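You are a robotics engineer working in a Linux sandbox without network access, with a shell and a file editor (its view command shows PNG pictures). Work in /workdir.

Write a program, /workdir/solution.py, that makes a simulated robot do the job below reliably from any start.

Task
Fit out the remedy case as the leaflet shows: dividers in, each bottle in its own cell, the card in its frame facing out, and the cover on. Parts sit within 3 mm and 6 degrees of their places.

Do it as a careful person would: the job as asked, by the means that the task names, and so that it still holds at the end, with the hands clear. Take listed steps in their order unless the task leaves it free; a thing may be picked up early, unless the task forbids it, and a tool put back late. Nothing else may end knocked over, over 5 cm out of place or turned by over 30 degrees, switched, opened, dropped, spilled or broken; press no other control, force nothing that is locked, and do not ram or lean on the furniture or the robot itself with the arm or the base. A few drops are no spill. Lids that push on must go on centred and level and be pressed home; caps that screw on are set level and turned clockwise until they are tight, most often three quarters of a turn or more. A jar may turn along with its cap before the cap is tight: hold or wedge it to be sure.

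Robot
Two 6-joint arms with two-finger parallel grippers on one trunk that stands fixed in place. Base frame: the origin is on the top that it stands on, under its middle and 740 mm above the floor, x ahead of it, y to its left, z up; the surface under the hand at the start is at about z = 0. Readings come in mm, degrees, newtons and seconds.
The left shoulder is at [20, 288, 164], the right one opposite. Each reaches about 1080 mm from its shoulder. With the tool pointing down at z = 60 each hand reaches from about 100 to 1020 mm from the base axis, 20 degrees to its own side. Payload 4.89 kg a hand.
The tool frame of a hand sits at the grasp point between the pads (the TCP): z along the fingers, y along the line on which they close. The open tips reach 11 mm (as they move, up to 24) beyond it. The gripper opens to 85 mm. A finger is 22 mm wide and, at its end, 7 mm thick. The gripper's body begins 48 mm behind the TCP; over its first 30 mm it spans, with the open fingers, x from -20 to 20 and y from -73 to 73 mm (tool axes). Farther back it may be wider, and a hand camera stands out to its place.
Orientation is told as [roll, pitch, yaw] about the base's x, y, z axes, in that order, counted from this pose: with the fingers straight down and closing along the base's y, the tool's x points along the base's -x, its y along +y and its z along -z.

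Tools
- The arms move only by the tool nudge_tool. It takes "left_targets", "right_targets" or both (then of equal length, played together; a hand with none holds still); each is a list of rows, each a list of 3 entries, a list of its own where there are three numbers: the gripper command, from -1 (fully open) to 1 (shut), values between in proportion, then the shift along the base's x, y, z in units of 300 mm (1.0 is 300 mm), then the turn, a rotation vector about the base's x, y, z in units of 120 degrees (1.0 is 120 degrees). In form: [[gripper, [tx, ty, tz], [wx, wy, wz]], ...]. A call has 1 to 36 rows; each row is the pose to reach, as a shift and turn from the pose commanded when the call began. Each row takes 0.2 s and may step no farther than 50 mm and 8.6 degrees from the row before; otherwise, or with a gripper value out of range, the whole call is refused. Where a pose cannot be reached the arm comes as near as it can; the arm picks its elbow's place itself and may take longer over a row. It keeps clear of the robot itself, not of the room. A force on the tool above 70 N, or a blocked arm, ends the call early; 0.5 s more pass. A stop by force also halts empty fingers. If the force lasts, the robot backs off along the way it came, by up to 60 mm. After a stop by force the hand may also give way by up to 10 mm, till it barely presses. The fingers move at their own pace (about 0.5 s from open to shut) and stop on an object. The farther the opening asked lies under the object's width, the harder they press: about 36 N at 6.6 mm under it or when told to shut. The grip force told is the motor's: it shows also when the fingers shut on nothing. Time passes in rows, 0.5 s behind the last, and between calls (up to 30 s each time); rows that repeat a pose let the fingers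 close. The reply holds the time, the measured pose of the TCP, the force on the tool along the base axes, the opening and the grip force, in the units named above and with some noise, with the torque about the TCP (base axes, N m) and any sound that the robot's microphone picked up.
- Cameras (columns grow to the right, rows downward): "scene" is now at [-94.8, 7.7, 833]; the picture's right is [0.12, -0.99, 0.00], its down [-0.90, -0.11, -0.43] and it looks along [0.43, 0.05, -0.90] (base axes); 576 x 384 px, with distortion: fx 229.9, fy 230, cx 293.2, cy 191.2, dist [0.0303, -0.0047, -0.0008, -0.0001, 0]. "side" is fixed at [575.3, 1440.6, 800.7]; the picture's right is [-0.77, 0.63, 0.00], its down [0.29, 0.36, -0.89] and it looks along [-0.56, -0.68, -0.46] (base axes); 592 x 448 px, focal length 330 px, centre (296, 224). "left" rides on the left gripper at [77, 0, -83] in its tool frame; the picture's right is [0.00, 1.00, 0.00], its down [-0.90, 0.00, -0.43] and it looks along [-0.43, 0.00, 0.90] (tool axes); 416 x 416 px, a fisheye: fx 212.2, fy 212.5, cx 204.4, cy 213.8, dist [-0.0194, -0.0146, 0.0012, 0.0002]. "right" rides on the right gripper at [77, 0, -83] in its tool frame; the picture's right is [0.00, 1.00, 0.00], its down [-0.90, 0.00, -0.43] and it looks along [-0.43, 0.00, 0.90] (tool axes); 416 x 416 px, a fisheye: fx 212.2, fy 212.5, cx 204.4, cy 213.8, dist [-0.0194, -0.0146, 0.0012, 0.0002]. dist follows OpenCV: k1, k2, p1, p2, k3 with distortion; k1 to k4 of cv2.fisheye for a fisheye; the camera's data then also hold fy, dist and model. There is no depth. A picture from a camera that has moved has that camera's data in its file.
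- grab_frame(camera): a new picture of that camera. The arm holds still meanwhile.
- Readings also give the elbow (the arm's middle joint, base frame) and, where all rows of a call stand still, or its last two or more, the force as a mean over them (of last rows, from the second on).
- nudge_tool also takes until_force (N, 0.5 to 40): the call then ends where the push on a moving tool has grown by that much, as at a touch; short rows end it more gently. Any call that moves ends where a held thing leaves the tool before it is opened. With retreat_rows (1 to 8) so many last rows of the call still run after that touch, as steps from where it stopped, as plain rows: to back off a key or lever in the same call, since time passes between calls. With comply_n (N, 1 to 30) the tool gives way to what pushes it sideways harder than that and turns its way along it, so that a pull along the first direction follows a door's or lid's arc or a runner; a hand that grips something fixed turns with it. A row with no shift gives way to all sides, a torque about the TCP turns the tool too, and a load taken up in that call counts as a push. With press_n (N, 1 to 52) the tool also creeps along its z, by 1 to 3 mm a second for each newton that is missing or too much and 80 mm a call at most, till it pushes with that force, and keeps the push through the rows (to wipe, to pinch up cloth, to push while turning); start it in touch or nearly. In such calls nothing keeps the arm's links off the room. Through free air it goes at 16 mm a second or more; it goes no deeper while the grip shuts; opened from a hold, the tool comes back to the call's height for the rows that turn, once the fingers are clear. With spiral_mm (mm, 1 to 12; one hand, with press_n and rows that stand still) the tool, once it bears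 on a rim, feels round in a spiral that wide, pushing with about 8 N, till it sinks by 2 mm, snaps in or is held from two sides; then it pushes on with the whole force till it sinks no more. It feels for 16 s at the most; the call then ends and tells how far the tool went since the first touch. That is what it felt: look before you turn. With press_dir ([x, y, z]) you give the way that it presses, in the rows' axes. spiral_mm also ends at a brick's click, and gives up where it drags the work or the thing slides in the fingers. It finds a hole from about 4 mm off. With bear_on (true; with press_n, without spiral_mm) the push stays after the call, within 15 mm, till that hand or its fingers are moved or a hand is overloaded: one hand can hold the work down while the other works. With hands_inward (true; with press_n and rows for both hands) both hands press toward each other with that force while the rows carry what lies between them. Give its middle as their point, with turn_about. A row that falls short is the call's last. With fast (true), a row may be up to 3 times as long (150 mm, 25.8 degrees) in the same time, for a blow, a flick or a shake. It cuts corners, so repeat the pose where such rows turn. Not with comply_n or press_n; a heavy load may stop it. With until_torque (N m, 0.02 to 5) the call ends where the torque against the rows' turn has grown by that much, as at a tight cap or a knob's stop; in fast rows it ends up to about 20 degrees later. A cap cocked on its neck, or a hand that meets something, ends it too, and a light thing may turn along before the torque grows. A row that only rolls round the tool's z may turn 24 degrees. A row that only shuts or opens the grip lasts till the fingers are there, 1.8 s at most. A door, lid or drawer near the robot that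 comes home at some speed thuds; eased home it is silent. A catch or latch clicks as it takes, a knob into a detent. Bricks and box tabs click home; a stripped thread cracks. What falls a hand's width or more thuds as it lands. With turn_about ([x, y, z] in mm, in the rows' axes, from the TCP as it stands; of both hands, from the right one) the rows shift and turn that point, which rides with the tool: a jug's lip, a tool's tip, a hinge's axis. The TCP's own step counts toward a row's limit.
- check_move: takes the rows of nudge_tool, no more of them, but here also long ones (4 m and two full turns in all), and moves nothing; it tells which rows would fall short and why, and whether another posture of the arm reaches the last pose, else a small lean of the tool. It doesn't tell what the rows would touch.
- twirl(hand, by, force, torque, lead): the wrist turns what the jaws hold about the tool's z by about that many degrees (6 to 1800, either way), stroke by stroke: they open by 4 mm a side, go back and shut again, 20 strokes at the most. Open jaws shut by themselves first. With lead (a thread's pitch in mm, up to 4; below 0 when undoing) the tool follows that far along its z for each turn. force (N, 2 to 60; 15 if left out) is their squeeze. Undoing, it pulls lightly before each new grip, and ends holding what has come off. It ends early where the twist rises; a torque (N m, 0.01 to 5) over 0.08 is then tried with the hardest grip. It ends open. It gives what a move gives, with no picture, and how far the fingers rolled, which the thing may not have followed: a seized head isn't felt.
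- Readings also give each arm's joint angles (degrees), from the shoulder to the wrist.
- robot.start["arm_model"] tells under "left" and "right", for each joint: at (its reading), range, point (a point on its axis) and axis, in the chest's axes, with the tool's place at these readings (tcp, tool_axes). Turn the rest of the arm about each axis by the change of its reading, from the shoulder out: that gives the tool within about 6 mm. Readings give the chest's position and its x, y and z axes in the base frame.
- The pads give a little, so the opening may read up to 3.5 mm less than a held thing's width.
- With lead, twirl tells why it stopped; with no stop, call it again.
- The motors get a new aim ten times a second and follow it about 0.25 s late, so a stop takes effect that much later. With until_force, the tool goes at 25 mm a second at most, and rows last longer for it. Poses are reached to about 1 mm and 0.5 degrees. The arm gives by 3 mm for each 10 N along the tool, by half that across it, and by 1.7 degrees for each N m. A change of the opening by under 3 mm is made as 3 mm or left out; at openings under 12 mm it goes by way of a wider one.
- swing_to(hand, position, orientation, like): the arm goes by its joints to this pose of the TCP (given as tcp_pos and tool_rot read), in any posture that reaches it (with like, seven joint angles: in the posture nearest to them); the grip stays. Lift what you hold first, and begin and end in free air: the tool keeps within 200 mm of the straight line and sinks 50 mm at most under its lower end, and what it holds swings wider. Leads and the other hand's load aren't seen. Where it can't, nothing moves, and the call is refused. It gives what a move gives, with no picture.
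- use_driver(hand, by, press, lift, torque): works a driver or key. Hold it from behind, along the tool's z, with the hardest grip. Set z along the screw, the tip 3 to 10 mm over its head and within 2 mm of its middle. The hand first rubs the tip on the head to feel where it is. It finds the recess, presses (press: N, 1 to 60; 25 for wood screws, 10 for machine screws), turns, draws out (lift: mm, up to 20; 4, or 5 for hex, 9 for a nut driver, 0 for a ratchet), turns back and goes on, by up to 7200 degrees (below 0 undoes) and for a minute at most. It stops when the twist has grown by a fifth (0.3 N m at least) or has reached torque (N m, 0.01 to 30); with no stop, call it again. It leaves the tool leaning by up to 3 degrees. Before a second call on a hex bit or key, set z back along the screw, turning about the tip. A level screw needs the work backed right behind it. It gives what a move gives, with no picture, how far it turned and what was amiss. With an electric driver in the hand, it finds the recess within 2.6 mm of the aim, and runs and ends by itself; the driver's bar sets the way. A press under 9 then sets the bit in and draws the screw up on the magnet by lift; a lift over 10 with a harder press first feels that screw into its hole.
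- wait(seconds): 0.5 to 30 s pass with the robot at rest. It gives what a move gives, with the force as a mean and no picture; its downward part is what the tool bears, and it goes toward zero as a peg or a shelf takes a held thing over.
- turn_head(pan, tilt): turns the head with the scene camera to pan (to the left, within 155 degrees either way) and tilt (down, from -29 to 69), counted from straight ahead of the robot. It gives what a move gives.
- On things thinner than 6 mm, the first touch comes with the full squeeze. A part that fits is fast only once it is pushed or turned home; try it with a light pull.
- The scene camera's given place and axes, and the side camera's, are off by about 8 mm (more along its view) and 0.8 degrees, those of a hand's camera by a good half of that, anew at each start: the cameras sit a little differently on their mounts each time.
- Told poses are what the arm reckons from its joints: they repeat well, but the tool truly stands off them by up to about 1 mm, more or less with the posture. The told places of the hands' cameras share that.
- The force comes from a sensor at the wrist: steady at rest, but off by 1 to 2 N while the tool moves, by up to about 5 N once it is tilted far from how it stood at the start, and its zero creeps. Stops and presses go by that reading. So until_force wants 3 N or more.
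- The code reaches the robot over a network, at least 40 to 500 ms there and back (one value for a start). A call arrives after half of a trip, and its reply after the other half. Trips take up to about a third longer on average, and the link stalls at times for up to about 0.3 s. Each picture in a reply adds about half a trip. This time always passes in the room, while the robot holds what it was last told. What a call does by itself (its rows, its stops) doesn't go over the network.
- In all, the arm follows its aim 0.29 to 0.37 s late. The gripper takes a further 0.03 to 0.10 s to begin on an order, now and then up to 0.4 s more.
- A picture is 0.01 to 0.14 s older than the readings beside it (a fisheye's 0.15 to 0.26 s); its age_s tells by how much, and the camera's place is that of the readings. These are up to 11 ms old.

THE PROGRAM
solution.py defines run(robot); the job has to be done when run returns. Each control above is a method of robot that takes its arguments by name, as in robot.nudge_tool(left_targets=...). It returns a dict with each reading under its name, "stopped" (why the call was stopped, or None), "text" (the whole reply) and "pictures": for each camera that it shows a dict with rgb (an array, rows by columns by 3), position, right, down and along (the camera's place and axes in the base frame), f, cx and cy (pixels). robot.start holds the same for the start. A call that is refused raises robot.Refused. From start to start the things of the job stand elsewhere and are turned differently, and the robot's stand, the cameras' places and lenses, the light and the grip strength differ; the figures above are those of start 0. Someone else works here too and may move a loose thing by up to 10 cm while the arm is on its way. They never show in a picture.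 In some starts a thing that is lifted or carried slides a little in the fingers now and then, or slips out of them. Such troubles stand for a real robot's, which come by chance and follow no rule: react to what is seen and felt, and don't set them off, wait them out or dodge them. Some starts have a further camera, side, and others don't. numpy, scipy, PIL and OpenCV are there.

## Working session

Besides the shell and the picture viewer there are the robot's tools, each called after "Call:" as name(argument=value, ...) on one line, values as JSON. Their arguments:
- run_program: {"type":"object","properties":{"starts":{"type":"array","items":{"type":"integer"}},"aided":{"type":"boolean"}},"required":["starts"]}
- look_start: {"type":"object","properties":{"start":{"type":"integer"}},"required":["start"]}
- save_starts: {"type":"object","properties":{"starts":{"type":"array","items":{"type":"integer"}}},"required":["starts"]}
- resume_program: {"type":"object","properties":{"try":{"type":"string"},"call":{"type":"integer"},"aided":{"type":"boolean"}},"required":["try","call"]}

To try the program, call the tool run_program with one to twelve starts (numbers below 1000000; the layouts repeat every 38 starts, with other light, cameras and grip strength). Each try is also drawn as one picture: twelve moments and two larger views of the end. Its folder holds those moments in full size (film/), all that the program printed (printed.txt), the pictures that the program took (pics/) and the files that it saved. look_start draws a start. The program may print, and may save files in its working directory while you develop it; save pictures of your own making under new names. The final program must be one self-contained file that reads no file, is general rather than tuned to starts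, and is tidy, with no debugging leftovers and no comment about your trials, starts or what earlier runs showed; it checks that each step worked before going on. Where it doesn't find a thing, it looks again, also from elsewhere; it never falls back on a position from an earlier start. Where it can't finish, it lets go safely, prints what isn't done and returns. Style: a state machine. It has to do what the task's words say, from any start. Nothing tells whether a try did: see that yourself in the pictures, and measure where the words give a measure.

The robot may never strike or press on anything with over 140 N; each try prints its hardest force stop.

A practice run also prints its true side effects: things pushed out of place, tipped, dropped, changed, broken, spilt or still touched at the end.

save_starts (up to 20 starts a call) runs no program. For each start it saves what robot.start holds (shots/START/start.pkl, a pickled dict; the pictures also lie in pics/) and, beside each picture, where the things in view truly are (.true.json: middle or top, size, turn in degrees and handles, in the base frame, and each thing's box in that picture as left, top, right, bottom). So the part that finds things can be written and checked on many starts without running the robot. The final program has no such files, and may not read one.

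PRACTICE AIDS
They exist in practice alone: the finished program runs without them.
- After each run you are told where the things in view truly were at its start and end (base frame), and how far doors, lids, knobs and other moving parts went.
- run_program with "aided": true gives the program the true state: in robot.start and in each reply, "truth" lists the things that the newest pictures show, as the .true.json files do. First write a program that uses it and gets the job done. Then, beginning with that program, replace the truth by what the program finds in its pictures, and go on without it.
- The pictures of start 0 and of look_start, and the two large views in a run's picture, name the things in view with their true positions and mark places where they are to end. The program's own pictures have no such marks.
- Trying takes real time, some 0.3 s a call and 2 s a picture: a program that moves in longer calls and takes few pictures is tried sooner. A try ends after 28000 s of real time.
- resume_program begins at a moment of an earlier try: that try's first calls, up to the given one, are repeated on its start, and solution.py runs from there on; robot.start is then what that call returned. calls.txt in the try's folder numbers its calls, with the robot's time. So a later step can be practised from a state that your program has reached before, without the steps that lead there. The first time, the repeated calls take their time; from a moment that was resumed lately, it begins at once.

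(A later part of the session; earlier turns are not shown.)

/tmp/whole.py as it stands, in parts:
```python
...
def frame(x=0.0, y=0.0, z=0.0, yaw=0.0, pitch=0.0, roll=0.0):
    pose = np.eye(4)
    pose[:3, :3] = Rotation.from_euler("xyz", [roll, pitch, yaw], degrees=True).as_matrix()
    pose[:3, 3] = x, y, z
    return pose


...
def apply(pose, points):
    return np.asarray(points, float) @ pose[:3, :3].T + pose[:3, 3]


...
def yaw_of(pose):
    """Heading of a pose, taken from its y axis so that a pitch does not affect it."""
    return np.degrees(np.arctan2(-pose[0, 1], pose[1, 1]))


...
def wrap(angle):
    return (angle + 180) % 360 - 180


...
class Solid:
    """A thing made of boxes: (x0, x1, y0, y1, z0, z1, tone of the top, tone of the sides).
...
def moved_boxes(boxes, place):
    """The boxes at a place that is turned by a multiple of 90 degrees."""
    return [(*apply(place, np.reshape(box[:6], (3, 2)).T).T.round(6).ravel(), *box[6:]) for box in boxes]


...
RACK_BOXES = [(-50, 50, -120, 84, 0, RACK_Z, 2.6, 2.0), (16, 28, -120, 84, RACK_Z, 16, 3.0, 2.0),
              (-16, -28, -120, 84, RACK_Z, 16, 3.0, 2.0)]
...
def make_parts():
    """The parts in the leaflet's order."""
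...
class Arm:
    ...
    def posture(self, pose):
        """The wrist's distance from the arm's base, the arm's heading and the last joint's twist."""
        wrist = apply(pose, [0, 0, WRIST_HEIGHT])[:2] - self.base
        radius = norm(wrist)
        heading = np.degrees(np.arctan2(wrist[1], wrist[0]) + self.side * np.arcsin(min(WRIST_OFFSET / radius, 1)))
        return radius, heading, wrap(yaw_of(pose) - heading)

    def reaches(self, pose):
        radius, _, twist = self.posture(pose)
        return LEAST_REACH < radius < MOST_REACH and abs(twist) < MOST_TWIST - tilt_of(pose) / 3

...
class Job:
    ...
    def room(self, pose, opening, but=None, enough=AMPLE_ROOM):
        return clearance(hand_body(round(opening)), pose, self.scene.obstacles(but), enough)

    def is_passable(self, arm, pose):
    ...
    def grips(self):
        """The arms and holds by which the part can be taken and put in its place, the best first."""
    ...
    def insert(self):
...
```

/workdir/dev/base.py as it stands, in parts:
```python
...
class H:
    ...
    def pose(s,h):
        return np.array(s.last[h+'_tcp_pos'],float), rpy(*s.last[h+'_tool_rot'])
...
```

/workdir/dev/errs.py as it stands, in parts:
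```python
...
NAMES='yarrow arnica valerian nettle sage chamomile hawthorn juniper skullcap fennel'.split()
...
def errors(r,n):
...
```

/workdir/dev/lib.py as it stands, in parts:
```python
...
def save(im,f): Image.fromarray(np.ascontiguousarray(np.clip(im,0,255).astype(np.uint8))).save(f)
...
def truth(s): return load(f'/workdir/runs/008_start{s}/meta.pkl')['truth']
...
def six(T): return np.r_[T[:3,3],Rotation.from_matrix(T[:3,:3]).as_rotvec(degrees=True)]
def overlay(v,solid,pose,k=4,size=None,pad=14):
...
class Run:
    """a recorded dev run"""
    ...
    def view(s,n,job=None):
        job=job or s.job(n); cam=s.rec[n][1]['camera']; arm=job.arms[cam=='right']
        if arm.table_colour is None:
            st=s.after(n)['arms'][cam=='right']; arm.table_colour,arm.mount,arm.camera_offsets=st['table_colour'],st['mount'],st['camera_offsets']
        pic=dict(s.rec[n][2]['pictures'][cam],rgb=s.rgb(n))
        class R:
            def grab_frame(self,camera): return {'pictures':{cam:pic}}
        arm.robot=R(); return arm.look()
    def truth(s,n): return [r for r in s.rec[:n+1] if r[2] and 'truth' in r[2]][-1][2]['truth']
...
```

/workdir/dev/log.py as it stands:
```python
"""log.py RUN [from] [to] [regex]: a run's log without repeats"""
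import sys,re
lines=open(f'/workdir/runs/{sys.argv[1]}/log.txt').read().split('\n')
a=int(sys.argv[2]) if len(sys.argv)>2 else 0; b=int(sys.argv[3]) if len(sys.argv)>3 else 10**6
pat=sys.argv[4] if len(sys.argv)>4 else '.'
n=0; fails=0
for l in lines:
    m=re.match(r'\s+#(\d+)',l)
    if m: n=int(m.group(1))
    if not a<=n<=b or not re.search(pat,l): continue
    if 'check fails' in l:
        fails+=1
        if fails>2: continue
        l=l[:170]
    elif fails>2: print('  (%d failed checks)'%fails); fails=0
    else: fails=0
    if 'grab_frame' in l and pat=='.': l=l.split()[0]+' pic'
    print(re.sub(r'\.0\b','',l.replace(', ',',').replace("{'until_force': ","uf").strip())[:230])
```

```bash
cd /workdir; cat > /tmp/t.py <<'E'
import sys; sys.path.insert(0,'/workdir/dev')
from errs import *
def table(run):
    r=Run(run)
    for k,(n,name,blob) in enumerate(r.states):
        if name!='release': continue
        st=pickle.loads(blob); i=st['part']-5
        if not 0<=i<10: continue
        job=r.job(n+1); hand=r.job(n).arms[st['arm']].pose
        def tr(m): 
            t=[t for t in r.truth(m) if t['name'].startswith(NAMES[i])]; return t[0] if t else None
        g=[s for s in r.states[:k] if s[1]=='carry'][-1]; hold0=pickle.loads(g[2])['job']['hold']
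        t=tr(n); t2=tr(n+3)
        H=frame(*hand[:2,3],0,yaw_of(hand))
        goal=(job.scene.case@job.goal)[:3,3]
        est=(hand@inv(job.hold)); est0=hand@inv(hold0)
        loc=lambda p:apply(inv(H),p)[:2]-apply(inv(H),goal)[:2]
        print(NAMES[i][:5],'LR'[st['arm']],'pitch %.0f dp %.1f'%(six(hold0)[4] if abs(yaw_of(hold0))<1 else 99,six(inv(est0)@est)[4]),'dz %.1f'%(job.hold[2,3]-hold0[2,3]),'est',loc(est[:3,3]).round(1),'est0',loc(est0[:3,3]).round(1),'held',loc(t['centre']).round(1),'t',t['tilt'],'after',loc(t2['centre']).round(1),'chk',loc(r.job(n+4).scene.parts[i+5].pose[:3,3]).round(1),'end %.1f'%norm(errors(r,len(r.rec)-1)[NAMES[i]]))
for run in sys.argv[1:]: print(run); table(run)
E
python3 /tmp/t.py 019_start0 019_start7 019_start11
```

```text
019_start0
yarro L pitch -10 dp 2.1 dz -0.5 est [0.6 0.1] est0 [2.3 0. ] held [-0.4  0.5] t 2 after [ 1.7 -0.3] chk [2.2 0.1] end 1.9
arnic L pitch -0 dp -0.2 dz -4.1 est [0.8 0.1] est0 [1.8 0.1] held [1.7 0.1] t 0 after [1.7 0.1] chk [ 2.7 -0.2] end 2.1
valer R pitch 10 dp 1.4 dz -0.3 est [ 0.  -0.5] est0 [1.4 0.1] held [-1.1  0.4] t 1 after [0.9 0.8] chk [1.2 0.1] end 1.8
nettl R pitch -0 dp 1.7 dz -0.5 est [ 0.4 -0.1] est0 [2.2 0.5] held [-0.4  0.7] t 1 after [1.  0.2] chk [ 2.1 -0.1] end 1.6
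sage R pitch 0 dp 0.7 dz 0.4 est [ 0.6 -0.2] est0 [0.6 0.2] held [-0.8 -0.2] t 1 after [-1.9  5.3] chk [-0.7  4.1] end 5.8
chamo R pitch -0 dp -0.6 dz -4.9 est [-0.1  0. ] est0 [ 2.  -0.1] held [1.8 1.6] t 2 after [-0.6  7.4] chk [0.1 3.2] end 5.3
hawth R pitch 0 dp 1.5 dz 2.1 est [0.2 0.4] est0 [0.3 0.8] held [-1.9  0.7] t 2 after [-1.1  1.4] chk [0.2 0.7] end 2.0
junip R pitch 0 dp 1.5 dz 2.4 est [ 0.7 -0.3] est0 [0.8 0.2] held [-2.   0.6] t 2 after [-0.9  6.9] chk [1.  5.1] end 6.5
skull R pitch -0 dp 0.7 dz 0.5 est [-0.5  0.3] est0 [-0.5  0.5] held [-1.   0.7] t 1 after [-0.9  1.7] chk [-0.1  1.5] end 2.2
fenne R pitch 10 dp 1.6 dz 1.7 est [0. 0.] est0 [0.7 0.1] held [-0.9  1.4] t 2 after [-0.2  2.1] chk [-0.2  0.1] end 1.4
019_start7
yarro L pitch -0 dp 1.9 dz 1.1 est [-0.  -0.2] est0 [ 0.3 -0.3] held [-0.8 -0.6] t 1 after [ 0.  -0.1] chk [ 0.  -0.3] end 0.4
arnic L pitch -0 dp 1.0 dz -4.0 est [0.5 0. ] est0 [2.6 0.1] held [ 1.2 -0.5] t 1 after [ 2.1 -1. ] chk [ 2.9 -0.7] end 2.2
valer L pitch 0 dp 1.7 dz 0.7 est [0.4 0.4] est0 [1.1 0.3] held [-0.9 -0.6] t 2 after [0.3 0.1] chk [1.2 0.1] end 0.6
nettl L pitch 0 dp 1.7 dz -0.3 est [ 0.8 -0.1] est0 [ 1.4 -0.2] held [-0.8 -0.4] t 2 after [ 0.7 -3.6] chk [ 1.3 -3.1] end 4.2
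sage L pitch 0 dp 0.3 dz 0.4 est [ 0.3 -0.2] est0 [ 0.5 -0.4] held [ 0.  -0.1] t 0 after [-0.4 -1.4] chk [-0.  -1.1] end 1.7
chamo L pitch -0 dp 1.8 dz 2.5 est [0.5 0.3] est0 [0.8 0.3] held [-0.9 -0.1] t 2 after [ 0.5 -0.1] chk [0.2 0.4] end 0.5
hawth L pitch -0 dp 0.9 dz 0.7 est [ 0.2 -0.2] est0 [ 0.7 -0.2] held [-1.  -0.1] t 1 after [-0.3 -0.9] chk [ 0.4 -0.7] end 1.6
junip L pitch 0 dp 1.3 dz 1.3 est [-0.   0.2] est0 [0.8 0. ] held [-0.9 -0.3] t 1 after [ 0.5 -0.3] chk [0.3 0. ] end 0.7
skull L pitch -0 dp 1.1 dz 0.2 est [-0.1 -0. ] est0 [ 0.8 -0.1] held [-1.1  0.4] t 1 after [-0.1 -3.6] chk [ 0.3 -3.1] end 3.8
fenne L pitch 0 dp 1.6 dz 1.1 est [ 0.5 -0.1] est0 [ 1.4 -0.2] held [-0.3  0.6] t 2 after [ 0.3 -1.5] chk [ 0.6 -1.1] end 1.7
019_start11
yarro L pitch -0 dp 2.7 dz 3.3 est [0.9 0.2] est0 [1.4 0.2] held [-2.3  0.6] t 3 after [-0.4 -0.6] chk [0.4 0.9] end 1.2
arnic L pitch 0 dp -0.7 dz -9.0 est [-0.1  0.2] est0 [ 3.4 -0.1] held [4.3 0.2] t 1 after [ 3.  -0.2] chk [ 3.9 -0.1] end 3.4
valer L pitch -0 dp 2.0 dz -0.5 est [0.3 1. ] est0 [2.4 0.9] held [0.1 1. ] t 2 after [2.  0.5] chk [2.2 0.8] end 2.3
nettl L pitch -0 dp 0.4 dz -4.1 est [ 0.6 -0.5] est0 [ 2.7 -0.4] held [ 2.1 -0.4] t 1 after [ 2.9 -0.8] chk [ 2.6 -0. ] end 3.3
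sage L pitch 0 dp 0.4 dz 0.7 est [-0.  -0.1] est0 [ 0.4 -0.3] held [-0.  -0.8] t 1 after [-0.  -0.8] chk [ 0.3 -0.2] end 1.0
chamo L pitch -0 dp 1.2 dz 1.2 est [-0.   0.3] est0 [0.9 0.1] held [-0.3  0.5] t 1 after [ 0.5 -0.2] chk [ 0.4 -0.2] end 0.9
hawth R pitch -0 dp 2.3 dz 3.9 est [ 0.4 -0.8] est0 [ 0.6 -0.5] held [-2.6 -0.1] t 2 after [-0.5  0.7] chk [ 0.  -0.1] end 1.2
junip R pitch -0 dp 1.4 dz 2.4 est [-0.  -0.6] est0 [-0.  -0.2] held [-2.1  1.2] t 1 after [-1.4  0.5] chk [-0.5 -0. ] end 1.8
skull R pitch -0 dp 0.8 dz 0.6 est [0. 1.] est0 [0.3 1. ] held [-1.1  1.2] t 1 after [-1.1  1.2] chk [-0.1  1.2] end 0.8
fenne R pitch 0 dp 1.9 dz 2.4 est [ 0.1 -0.1] est0 [ 0.8 -0. ] held [-1.8  0.4] t 1 after [-1.8  1.9] chk [-0.8  1.7] end 2.0
```

```bash
cd /workdir; cat > /tmp/t2.py <<'E'
import sys; sys.path.insert(0,'/workdir/dev')
from errs import *
for run,idx in (('019_start0',(4,5,7)),('019_start7',(3,8,5))):
    r=Run(run)
    for k,(n,name,blob) in enumerate(r.states):
        st=pickle.loads(blob)
        if name!='release' or st['part']-5 not in idx: continue
        i=st['part']-5; a=['left','right'][st['arm']]
        hand=st['arms'][st['arm']]['pose']; H=frame(*hand[:2,3],0,yaw_of(hand))
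        print(NAMES[i],n,'yaw in case %.0f'%wrap(yaw_of(hand)-yaw_of(st['scene']['case'])))
        for m in range(n-1,n+4):
            t=[t for t in r.truth(m) if t['name'].startswith(NAMES[i])][0]; x=r.rec[m][2]
            print('  ',r.rec[m][0][:5],apply(inv(H),t['centre']).round(1),t['tilt'],t['yaw'],*([x[a+'_grip_width'],np.round(H[:3,:3].T@x[a+'_contact_force'],1),np.round(H[:3,:3].T@x[a+'_wrist_torque'],2)] if a+'_grip_width' in x else []))
E
python3 /tmp/t2.py
```

```text
sage 463 yaw in case 120
   nudge [ -0.4  -0.7 168. ] 1 131.0 22.1 [-0.  -0.7 -0.4] [0.1  0.03 0.01]
   nudge [-0.4 -0.7 55. ] 1 131.0 22.1 [-0.6 -0.6  0.4] [ 0.06 -0.08  0.03]
   nudge [-1.5  4.8 55. ] 0 127.0 33.6 [-0.6 -0.5  0. ] [ 0.06 -0.09  0.02]
   nudge [-1.5  4.8 55. ] 0 128.0 34.0 [ 0.3 -0.3  0. ] [0.04 0.04 0.  ]
   grab_ [-1.5  4.8 55. ] 0 128.0
chamomile 480 yaw in case -135
   nudge [ -0.9   1.8 162. ] 2 144.0 22.3 [-0.5  0.5 -0.9] [-0.06 -0.08  0.01]
   nudge [-0.9  1.8 55. ] 2 144.0 22.3 [-0.1  0.4  0.3] [-0.07 -0.04  0.01]
   nudge [-2.7  6.8 55. ] 1 142.0 34.0 [-0.3  0.3  0. ] [-0.02 -0.05  0.02]
   nudge [-3.3  7.6 55. ] 0 142.0 34.0 [-0.7  0.6  0. ] [-0.07 -0.1  -0.01]
   grab_ [-3.3  7.6 55. ] 0 142.0
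juniper 514 yaw in case 135
   nudge [ -0.4  -0.1 169. ] 2 -72.0 22.3 [-0.4 -0.2 -0.8] [ 0.03 -0.07  0.01]
   nudge [-0.4 -0.1 55. ] 2 -72.0 22.3 [ 0.  -0.4  0.4] [0.04 0.01 0.01]
   nudge [ 0.7  6.2 55. ] 1 -72.0 34.0 [-0.2 -0.1  0.1] [ 0.04 -0.02  0.01]
   nudge [ 0.7  6.2 55. ] 0 -72.0 34.0 [-0.3 -0.8  0. ] [ 0.12 -0.04  0.01]
   grab_ [ 0.7  6.2 55. ] 0 -72.0
nettle 244 yaw in case 30
   nudge [ -0.8  -0.2 172. ] 2 -52.0 23.1 [ 0.4 -0.7 -1.1] [ 0.1   0.05 -0.01]
   nudge [ 0.5  0.1 60. ] 2 -52.0 23.1 [ 0.3 -0.8 -0.1] [ 0.12  0.06 -0.01]
   nudge [ 2.1 -3.1 60. ] 0 -53.0 34.9 [ 0.5 -0.8 -0.5] [ 0.09  0.05 -0.01]
   nudge [ 2.1 -3.1 60. ] 0 -53.0 34.9 [ 0.3 -0.3 -1. ] [ 0.05  0.03 -0.04]
   grab_ [ 2.1 -3.1 60. ] 0 -53.0
chamomile 278 yaw in case 45
   nudge [  0.6  -0.8 169. ] 2 -68.0 21.9 [ 0.8 -0.6 -0.9] [ 0.08  0.12 -0.02]
   nudge [ 1.3 -0.1 55. ] 2 -68.0 21.9 [ 0.2 -0.8  0.6] [ 0.12  0.02 -0.01]
   nudge [ 2.8 -0.1 55. ] 0 -68.0 33.7 [ 0.3 -0.7  0.2] [ 0.11  0.04 -0.01]
   nudge [ 2.8 -0.1 55. ] 0 -68.0 33.7 [ 0.  -1.1 -1.5] [ 0.14 -0.   -0.04]
   grab_ [ 2.8 -0.1 55. ] 0 -68.0
skullcap 329 yaw in case 60
   nudge [  0.3  -0.8 156. ] 1 128.0 26.9 [ 0.5 -0.7 -0.1] [ 0.09  0.08 -0.03]
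   nudge [-0.2  0.1 43. ] 1 128.0 26.9 [ 0.3 -0.2 -0.3] [ 0.01  0.05 -0.02]
   nudge [ 0.8 -3.9 43. ] 0 128.0 38.1 [ 0.4 -0.  -0.5] [-0.01  0.05 -0.02]
   nudge [ 0.8 -3.9 43. ] 0 128.0 38.1 [-0.5 -0.5 -1. ] [ 0.07 -0.09 -0.04]
   grab_ [ 0.8 -3.9 43. ] 0 128.0
```

```bash
cd /workdir; cat > dev/rel.py <<'E'
import sys; sys.path.insert(0,'/workdir/dev')
from errs import *
for run in sys.argv[1:]:
    r=Run(run); out=[]
    for k,(n,name,blob) in enumerate(r.states):
        if name!='release': continue
        st=pickle.loads(blob)
        if not 0<=st['part']-5<10: continue
        i=st['part']-5; hand=st['arms'][st['arm']]['pose']; H=frame(*hand[:2,3],0,yaw_of(hand))
        m=[s for s in r.states[k:] if s[1]=='check'][0][0]
        a,b=([t for t in r.truth(j) if t['name'].startswith(NAMES[i])] for j in (n,m))
        if a and b: out.append('%s%+.0f'%('LR'[st['arm']],(apply(inv(H),b[0]['centre'])-apply(inv(H),a[0]['centre']))[1]))
    print(run,' '.join(out))
E
python3 dev/rel.py 015_start5 $(cd runs; ls -d 019*)
```

```text
015_start5 L+0 L-0 L-0 L-0 L+0 L+0 L+0 L+0 L+0 L-1
019_start0 L-1 L+0 R+0 R-0 R+6 R+6 R+1 R+6 R+1 R+1
019_start10 L+0 L+0 R+0 R+1 R+2 R+1 R+1 R+0 R+0 R-0
019_start11 L-1 L-0 L-0 L-0 L+0 L-1 R+1 R-1 R+0 R+1
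019_start12 L+0 L+0 L-0 L-0 L+0 L+0 L+1 L+0 L+1 L-3
019_start13 L-1 R+0 R+0 R-0 R+1 R-0 R+1 R+1 R-0 R-0
019_start3 
019_start4 L+1 L-0 R-0 R+1 R+0 L-1 L-1 L+0 L+2 R+0
019_start6 L+0 L-1 L-0 L-0 L+0 L+0 L+0 L+0 L+3 L+4
019_start7 L+0 L-1 L+1 L-3 L-1 L-0 L-1 L-0 L-4 L-2
019_start9 R+0 R+1 R+1 R+0 R+1 R+0 R+0 R+0 R+0 R-0
```

```bash
cd /workdir; python3 dev/log.py 019_start3 131 | cut -c1-220 | tail -9; echo; python3 dev/log.py 019_start12 362 368 | cut -c1-150;  python3 dev/log.py 019_start4 332 338 | cut -c1-150; echo; python3 dev/log.py 019_start9 123 128 | cut -c1-150; echo; python3 dev/log.py 019_start4 289 295 | cut -c1-150; echo;  python3 dev/log.py 019_start13 110 122 | cut -c1-150
```

```text
#137 275s l rows 7 uf6} pos [284.1,421.8,43.1] rot [0.2,24,87.1] F [0.5,0,0.6] T [0.08,0.04,-0.02] w 20.7
#138 277s l rows 3  pos [284.1,421.7,43.1] rot [0.2,24,87.1] F [0.7,-0.6,0.9] T [0.16,0.04,-0.04] w 3.9
#139 pic
held short divider [1.6,-0.4,-22.4] tilt 0
fit see_hold q 0.92 n 64 at [283.3,414.4,6,-0.2,-0,-92.9] moved [0.4,-0.3,0,-0,0,0]
CARRY short divider 2
#140 279s l rows 3  pos [284.1,421.9,84.1] rot [0.2,23.9,87.1] F [0.4,0.4,0] T [-0.01,0.01,-0.03] w 3.9
GIVE_UP short divider 2
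FINISH short divider 2

#362 pic
fit see_case q 0.78 n 628 at [288.4,108.9,0,0,0,-94.2] moved [-0.4,0.1,0,0,0,-0.1]
fit check q 0.77 n 75 at [245.2,92.5,8,0,0,-49.2] moved [-0.3,3.3,0,0,0,0]
CHOOSE
APPROACH red pill bottle
SEARCH red pill bottle
#364 646s l rows 12  pos [329.9,380,329.9] rot [-0.1,10,-0.2] F [0.1,-0.8,-0.5] T [0.12,0.03,-0.01] w 38.3
#365 pic
#367 648s l rows 7  pos [470.7,380.2,300.2] rot [0.1,-0.1,-0.2] F [-0.7,0.2,-0.5] T [-0.02,-0.1,0.01] w 38.3
#368 pic
#332 pic
fit see_case q 0.79 n 601 at [325.4,42,0,0,0,-91.5] moved [-0.1,0.1,0,0,0,-0]
fit check q 0.67 n 86 at [286.3,109.4,8,0,0,-31.5] moved [2.6,1.9,0,0,0,0]
CHOOSE
APPROACH green pill bottle
#333 check fails: left hand would fall short: row 12,13,14,15 (row 12: the arm would meet the other arm; short by 4 mm and 0 degrees; no clear posture
#334 check fails: left hand would fall short: row 12,13,14,15 (row 12: the arm would meet the other arm; short by 3 mm and 0 degrees; no clear posture

#123 pic
fit see_case q 0.85 n 590 at [294.1,7.6,0,0,0,-106.3] moved [0.7,-1.5,0,0,0,-0.2]
fit check q 0.99 n 71 at [294.5,7.7,8,0,0,-16.3] moved [0.4,0.3,0,0,0,-0]
CHOOSE
APPROACH short divider 2
#125 235s l rows 12  pos [267.6,267.9,160] rot [0,24,-78.7] F [-0.2,-0.6,2.4] T [-0.04,-0.07,-0.05] w 16.8
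#126 236s l rows 3  pos [267.6,267.9,160] rot [0,24,-78.7] F [-0.5,-0.8,2.3] T [0,-0.1,-0.07] w 20.8
#127 pic
fit see_rack q 0.42 n 165 at [300.1,282.8,0,0,0,-78.8] moved [-1.3,-1.3,0,0,0,-0]
fit see_rack q 0.45 n 181 at [298.3,280.1,0,0,0,-78.9] moved [-4.4,-0.3,0,0,0,2.1]
fit see_rack q 0.32 n 192 at [153.2,287,0,0,0,101.2] moved [0.9,-1.6,0,0,0,-0.8]
fit see_rack q 0.27 n 153 at [155.2,259.3,0,0,0,96.2] moved [3.7,1.2,0,0,0,0.2]
fit see_rack q 0.24 n 153 at [370.4,217.7,0,0,0,-71.8] moved [0.9,0.9,0,0,0,0.2]
fit see_rack q 0.23 n 211 at [114,292.7,0,0,0,95.9] moved [-5.5,3.1,0,0,0,2.9]
fit see_rack q 0.29 n 204 at [149.6,309.5,0,0,0,101.7] moved [0.4,-3,0,0,0,-3.3]
SEARCH short divider 2

#290 568s l rows 13  pos [324.1,20.3,214.7] rot [-0.1,0,-46.5] F [0,-0.3,-0.8] T [0.04,-0.04,0] w 22.4
TRUTH hawthorn spray bottle [414,-268,86] yaw 150 -> [324,20,177] yaw 164 tilt 1
#291 pic
held hawthorn spray [0.1,-0.2,-37.7] tilt 1
fit see_hold q 0.50 n 99 at [324.8,19.7,123.3,-0.1,3.3,-46.5] moved [0.5,0.2,-6.8,0,3.3,0]
fit see_case q 0.90 n 731 at [325.3,41.9,0,0,0,-91.6] moved [-0,-0.1,0,0,0,-0.1]
INSERT red spray bottle
#292 570s l rows 2  pos [319.7,23.9,212.1] rot [0.2,-3.2,-46.5] F [0.3,0.3,-0.4] T [-0.06,0.03,0] w 22.4
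#293 578s l rows 33 uf3.5} pos [320.2,24.6,93] rot [0.2,-3.2,-46.5] F [1,0.2,-0.2] T [-0.03,0.13,0] w 22.4
RELEASE red spray bottle
#294 579s l rows 3  pos [320.3,24.6,93] rot [-0.3,-3.2,-46.5] F [0.5,0.2,0.1] T [-0.04,0.06,0.01] w 34.4
#295 581s l rows 4  pos [320.1,24.5,159.4] rot [-0.3,-3.2,-46.5] F [-0.1,0.3,-0.8] T [-0.06,-0.03,-0.01] w 34.4
CHECK red spray bottle

#110 pic
held short divider [2.3,0.1,-21.1] tilt 1
fit see_hold q 0.73 n 105 at [299.6,48.2,70.6,-0.3,-0.2,3.2] moved [2.9,0.6,7,0,0,0]
fit see_case q 0.84 n 626 at [280.9,48.8,0,0,0,-86.8] moved [-1.8,-1.8,0,0,0,-0]
INSERT short divider 1
#112 217s l rows 3  pos [289.3,-39.6,92.2] rot [-0.1,23.8,2.7] F [0.4,1.4,0.4] T [-0.17,0.01,0.11] w 4
#113 220s l rows 19 uf14} pos [290.1,-40,84.7] rot [0,23.9,2.7] F [0.8,0.9,1.7] T [-0.14,0.02,0.1] w 4 STOP stopped in row 11 (left hand): the force o
#114 222s l rows 8  pos [283.6,48.2,89.7] rot [0,23.8,2.7] F [0,0.9,0.7] T [-0.11,-0.06,0.07] w 4
#115 pic
held short divider [2.3,-0.9,-21.6] tilt 0
fit see_hold q 0.76 n 104 at [279.8,49,53,-0,-0.1,3.3] moved [-0,-0.2,0,0,0,0.1]
fit see_case q 0.79 n 566 at [280.9,48.6,0,0,0,-86.9] moved [0.2,-0,0,0,0,-0.1]
#116 224s l rows 2  pos [284.4,47.5,89.3] rot [-0.2,25.9,2.6] F [0.2,1.3,0.9] T [-0.16,-0.05,0.1] w 4
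#117 232s l rows 36 uf8} pos [284,47.9,76] rot [0.2,26.8,2.4] F [0.5,1.1,0.6] T [-0.13,0.01,0.09] w 4
#118 237s l rows 22 uf8} pos [287,47.6,71.9] rot [0.4,24.2,2.7] F [1.9,1,3.3] T [-0.2,0.14,0.14] w 4
TRUTH walnut remedy case [277,47,24] yaw -87 -> [279,47,24] yaw -87 tilt 0
CARRY short divider 1
#119 239s l rows 3  pos [286.6,47.9,111.1] rot [0.4,24.1,2.7] F [0.4,1.4,0.2] T [-0.18,0.03,0.08] w 4
#121 241s l rows 6  pos [298.8,48.8,100.3] rot [-0.2,24,2.4] F [0.6,1.1,1.1] T [-0.14,-0.01,0.09] w 4
#122 pic
held short divider [2,-0.4,-21.3] tilt 4
fit see_hold q 0.72 n 107 at [294,49.5,67.2,-0.2,0.1,3.1] moved [-0.9,-0,3.6,0,-0,-0]
fit see_case q 0.84 n 653 at [283.3,48.8,0,0,0,-86.7] moved [-0.1,2.4,0,0,0,0.2]
INSERT short divider 1
```

```bash
cd /workdir; cat > dev/events.py <<'E'
"""events.py RUNNO: slides, slips and moves"""
import sys; sys.path.insert(0,'/workdir/dev')
from lib import *
for d in sorted(glob.glob(f'/workdir/runs/{sys.argv[1]}_start*'),key=lambda d:int(d.split('start')[1])):
    r=Run(os.path.basename(d)); out=[]; names=[p.name for p in make_parts()]; parts=make_parts(); first={}
    sts=[(n,name,pickle.loads(b)) for n,name,b in r.states]
    for k,(n,name,st) in enumerate(sts):
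        if name=='carry' and sts[k-1][1]=='grasp': hold=st['job']['hold']
        if name=='release' and st['part']!=17:
            p=parts[st['part']]; dz=(st['arms'][st['arm']]['pose']@inv(hold))[2,3]-p.home[2,3]
            if abs(dz)>2: out.append('slid %s %.1f #%d'%(names[st['part']],dz,n))
        if k and name=='choose' and sts[k-1][1] in('carry','insert'): out.append('LOST %s #%d'%(names[st['part']],n))
        poses={nm:q['pose'] for nm,q in zip(names,st['parts']) if not q['fitted'] and (name=='grasp' or nm!=names[st['part'] or 0]) and 'bottle' in nm or nm=='cover' and not st['job']['holding'] and not q['fitted'] and name not in('check',)}
        poses.update(case=st['scene']['case'],rack=st['scene']['rack'])
        for nm,T in poses.items():
            if T is None: continue
            if nm in first and norm(first[nm][:2,3]-T[:2,3])>12: out.append('moved %s %s #%d'%(nm,(T-first[nm])[:2,3].round(0),n))
            first[nm]=T
    print(d.split('start')[1],'; '.join(out))
E
python3 dev/events.py 019; python3 dev/events.py 015; cat > /tmp/t.py <<'E'
import sys; sys.path.insert(0,'/workdir/dev')
from lib import *
r=Run('019_start9'); job=r.job(127); v=r.view(127,job); sc=job.scene
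racked=[p for p in sc.parts if p.in_rack is not None]
model = Solid(RACK_BOXES + [box for part in racked for box in moved_boxes(part.boxes, part.in_rack)])
save(overlay(v,model,sc.rack,4),'v/rk.png')
r=Run('019_start12'); job=r.job(363); print([(a.name,six(h).round(0)) for a,h in itertools.islice(job.grips(),3)], six(job.part.pose), job.arm.name,[ (job.is_passable(a,a.pose),a.posture(a.pose)) for a in job.arms])
r=Run('019_start3'); job=r.job(141); 
for y in job.part.home_yaws:
    h=job.scene.case@job.part.home@frame(yaw=y)@job.hold; print(job.arm.posture(h),job.arm.reaches(h),job.room(h,17,job.part))
print(job.arm.posture(job.arm.pose))
E
python3 /tmp/t.py
```

```text
0 moved green pill bottle [323. -80.] #419; moved green pill bottle [-324.   79.] #487
3 
4 slid short divider 3 3.4 #170
6 
7 
9 
10 
11 
12 moved red pill bottle [ 69. 269.] #281; moved red pill bottle [ -67. -268.] #392
13 
0 
5 slid short divider 2 4.0 #149; LOST red pill bottle #440
[] [399.6  224.56   0.     0.     0.     0.  ] left [(True, (np.float64(367.32895114692064), np.float64(-39.842629172096956), np.float64(-9.163653005209))), (True, (np.float64(413.1444779049824), np.float64(-93.8885384469118), np.float64(0.18923658003032529)))]
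(np.float64(145.71828947084038), np.float64(11.014242615463234), np.float64(80.50763334622917)) False 2.8598257266243934
(np.float64(343.26773249318813), np.float64(-52.3558965135345), np.float64(-36.12222752477311)) True 2.3736325929983764
(np.float64(250.75270131312078), np.float64(55.7747114858418), np.float64(31.244259921718083))
```

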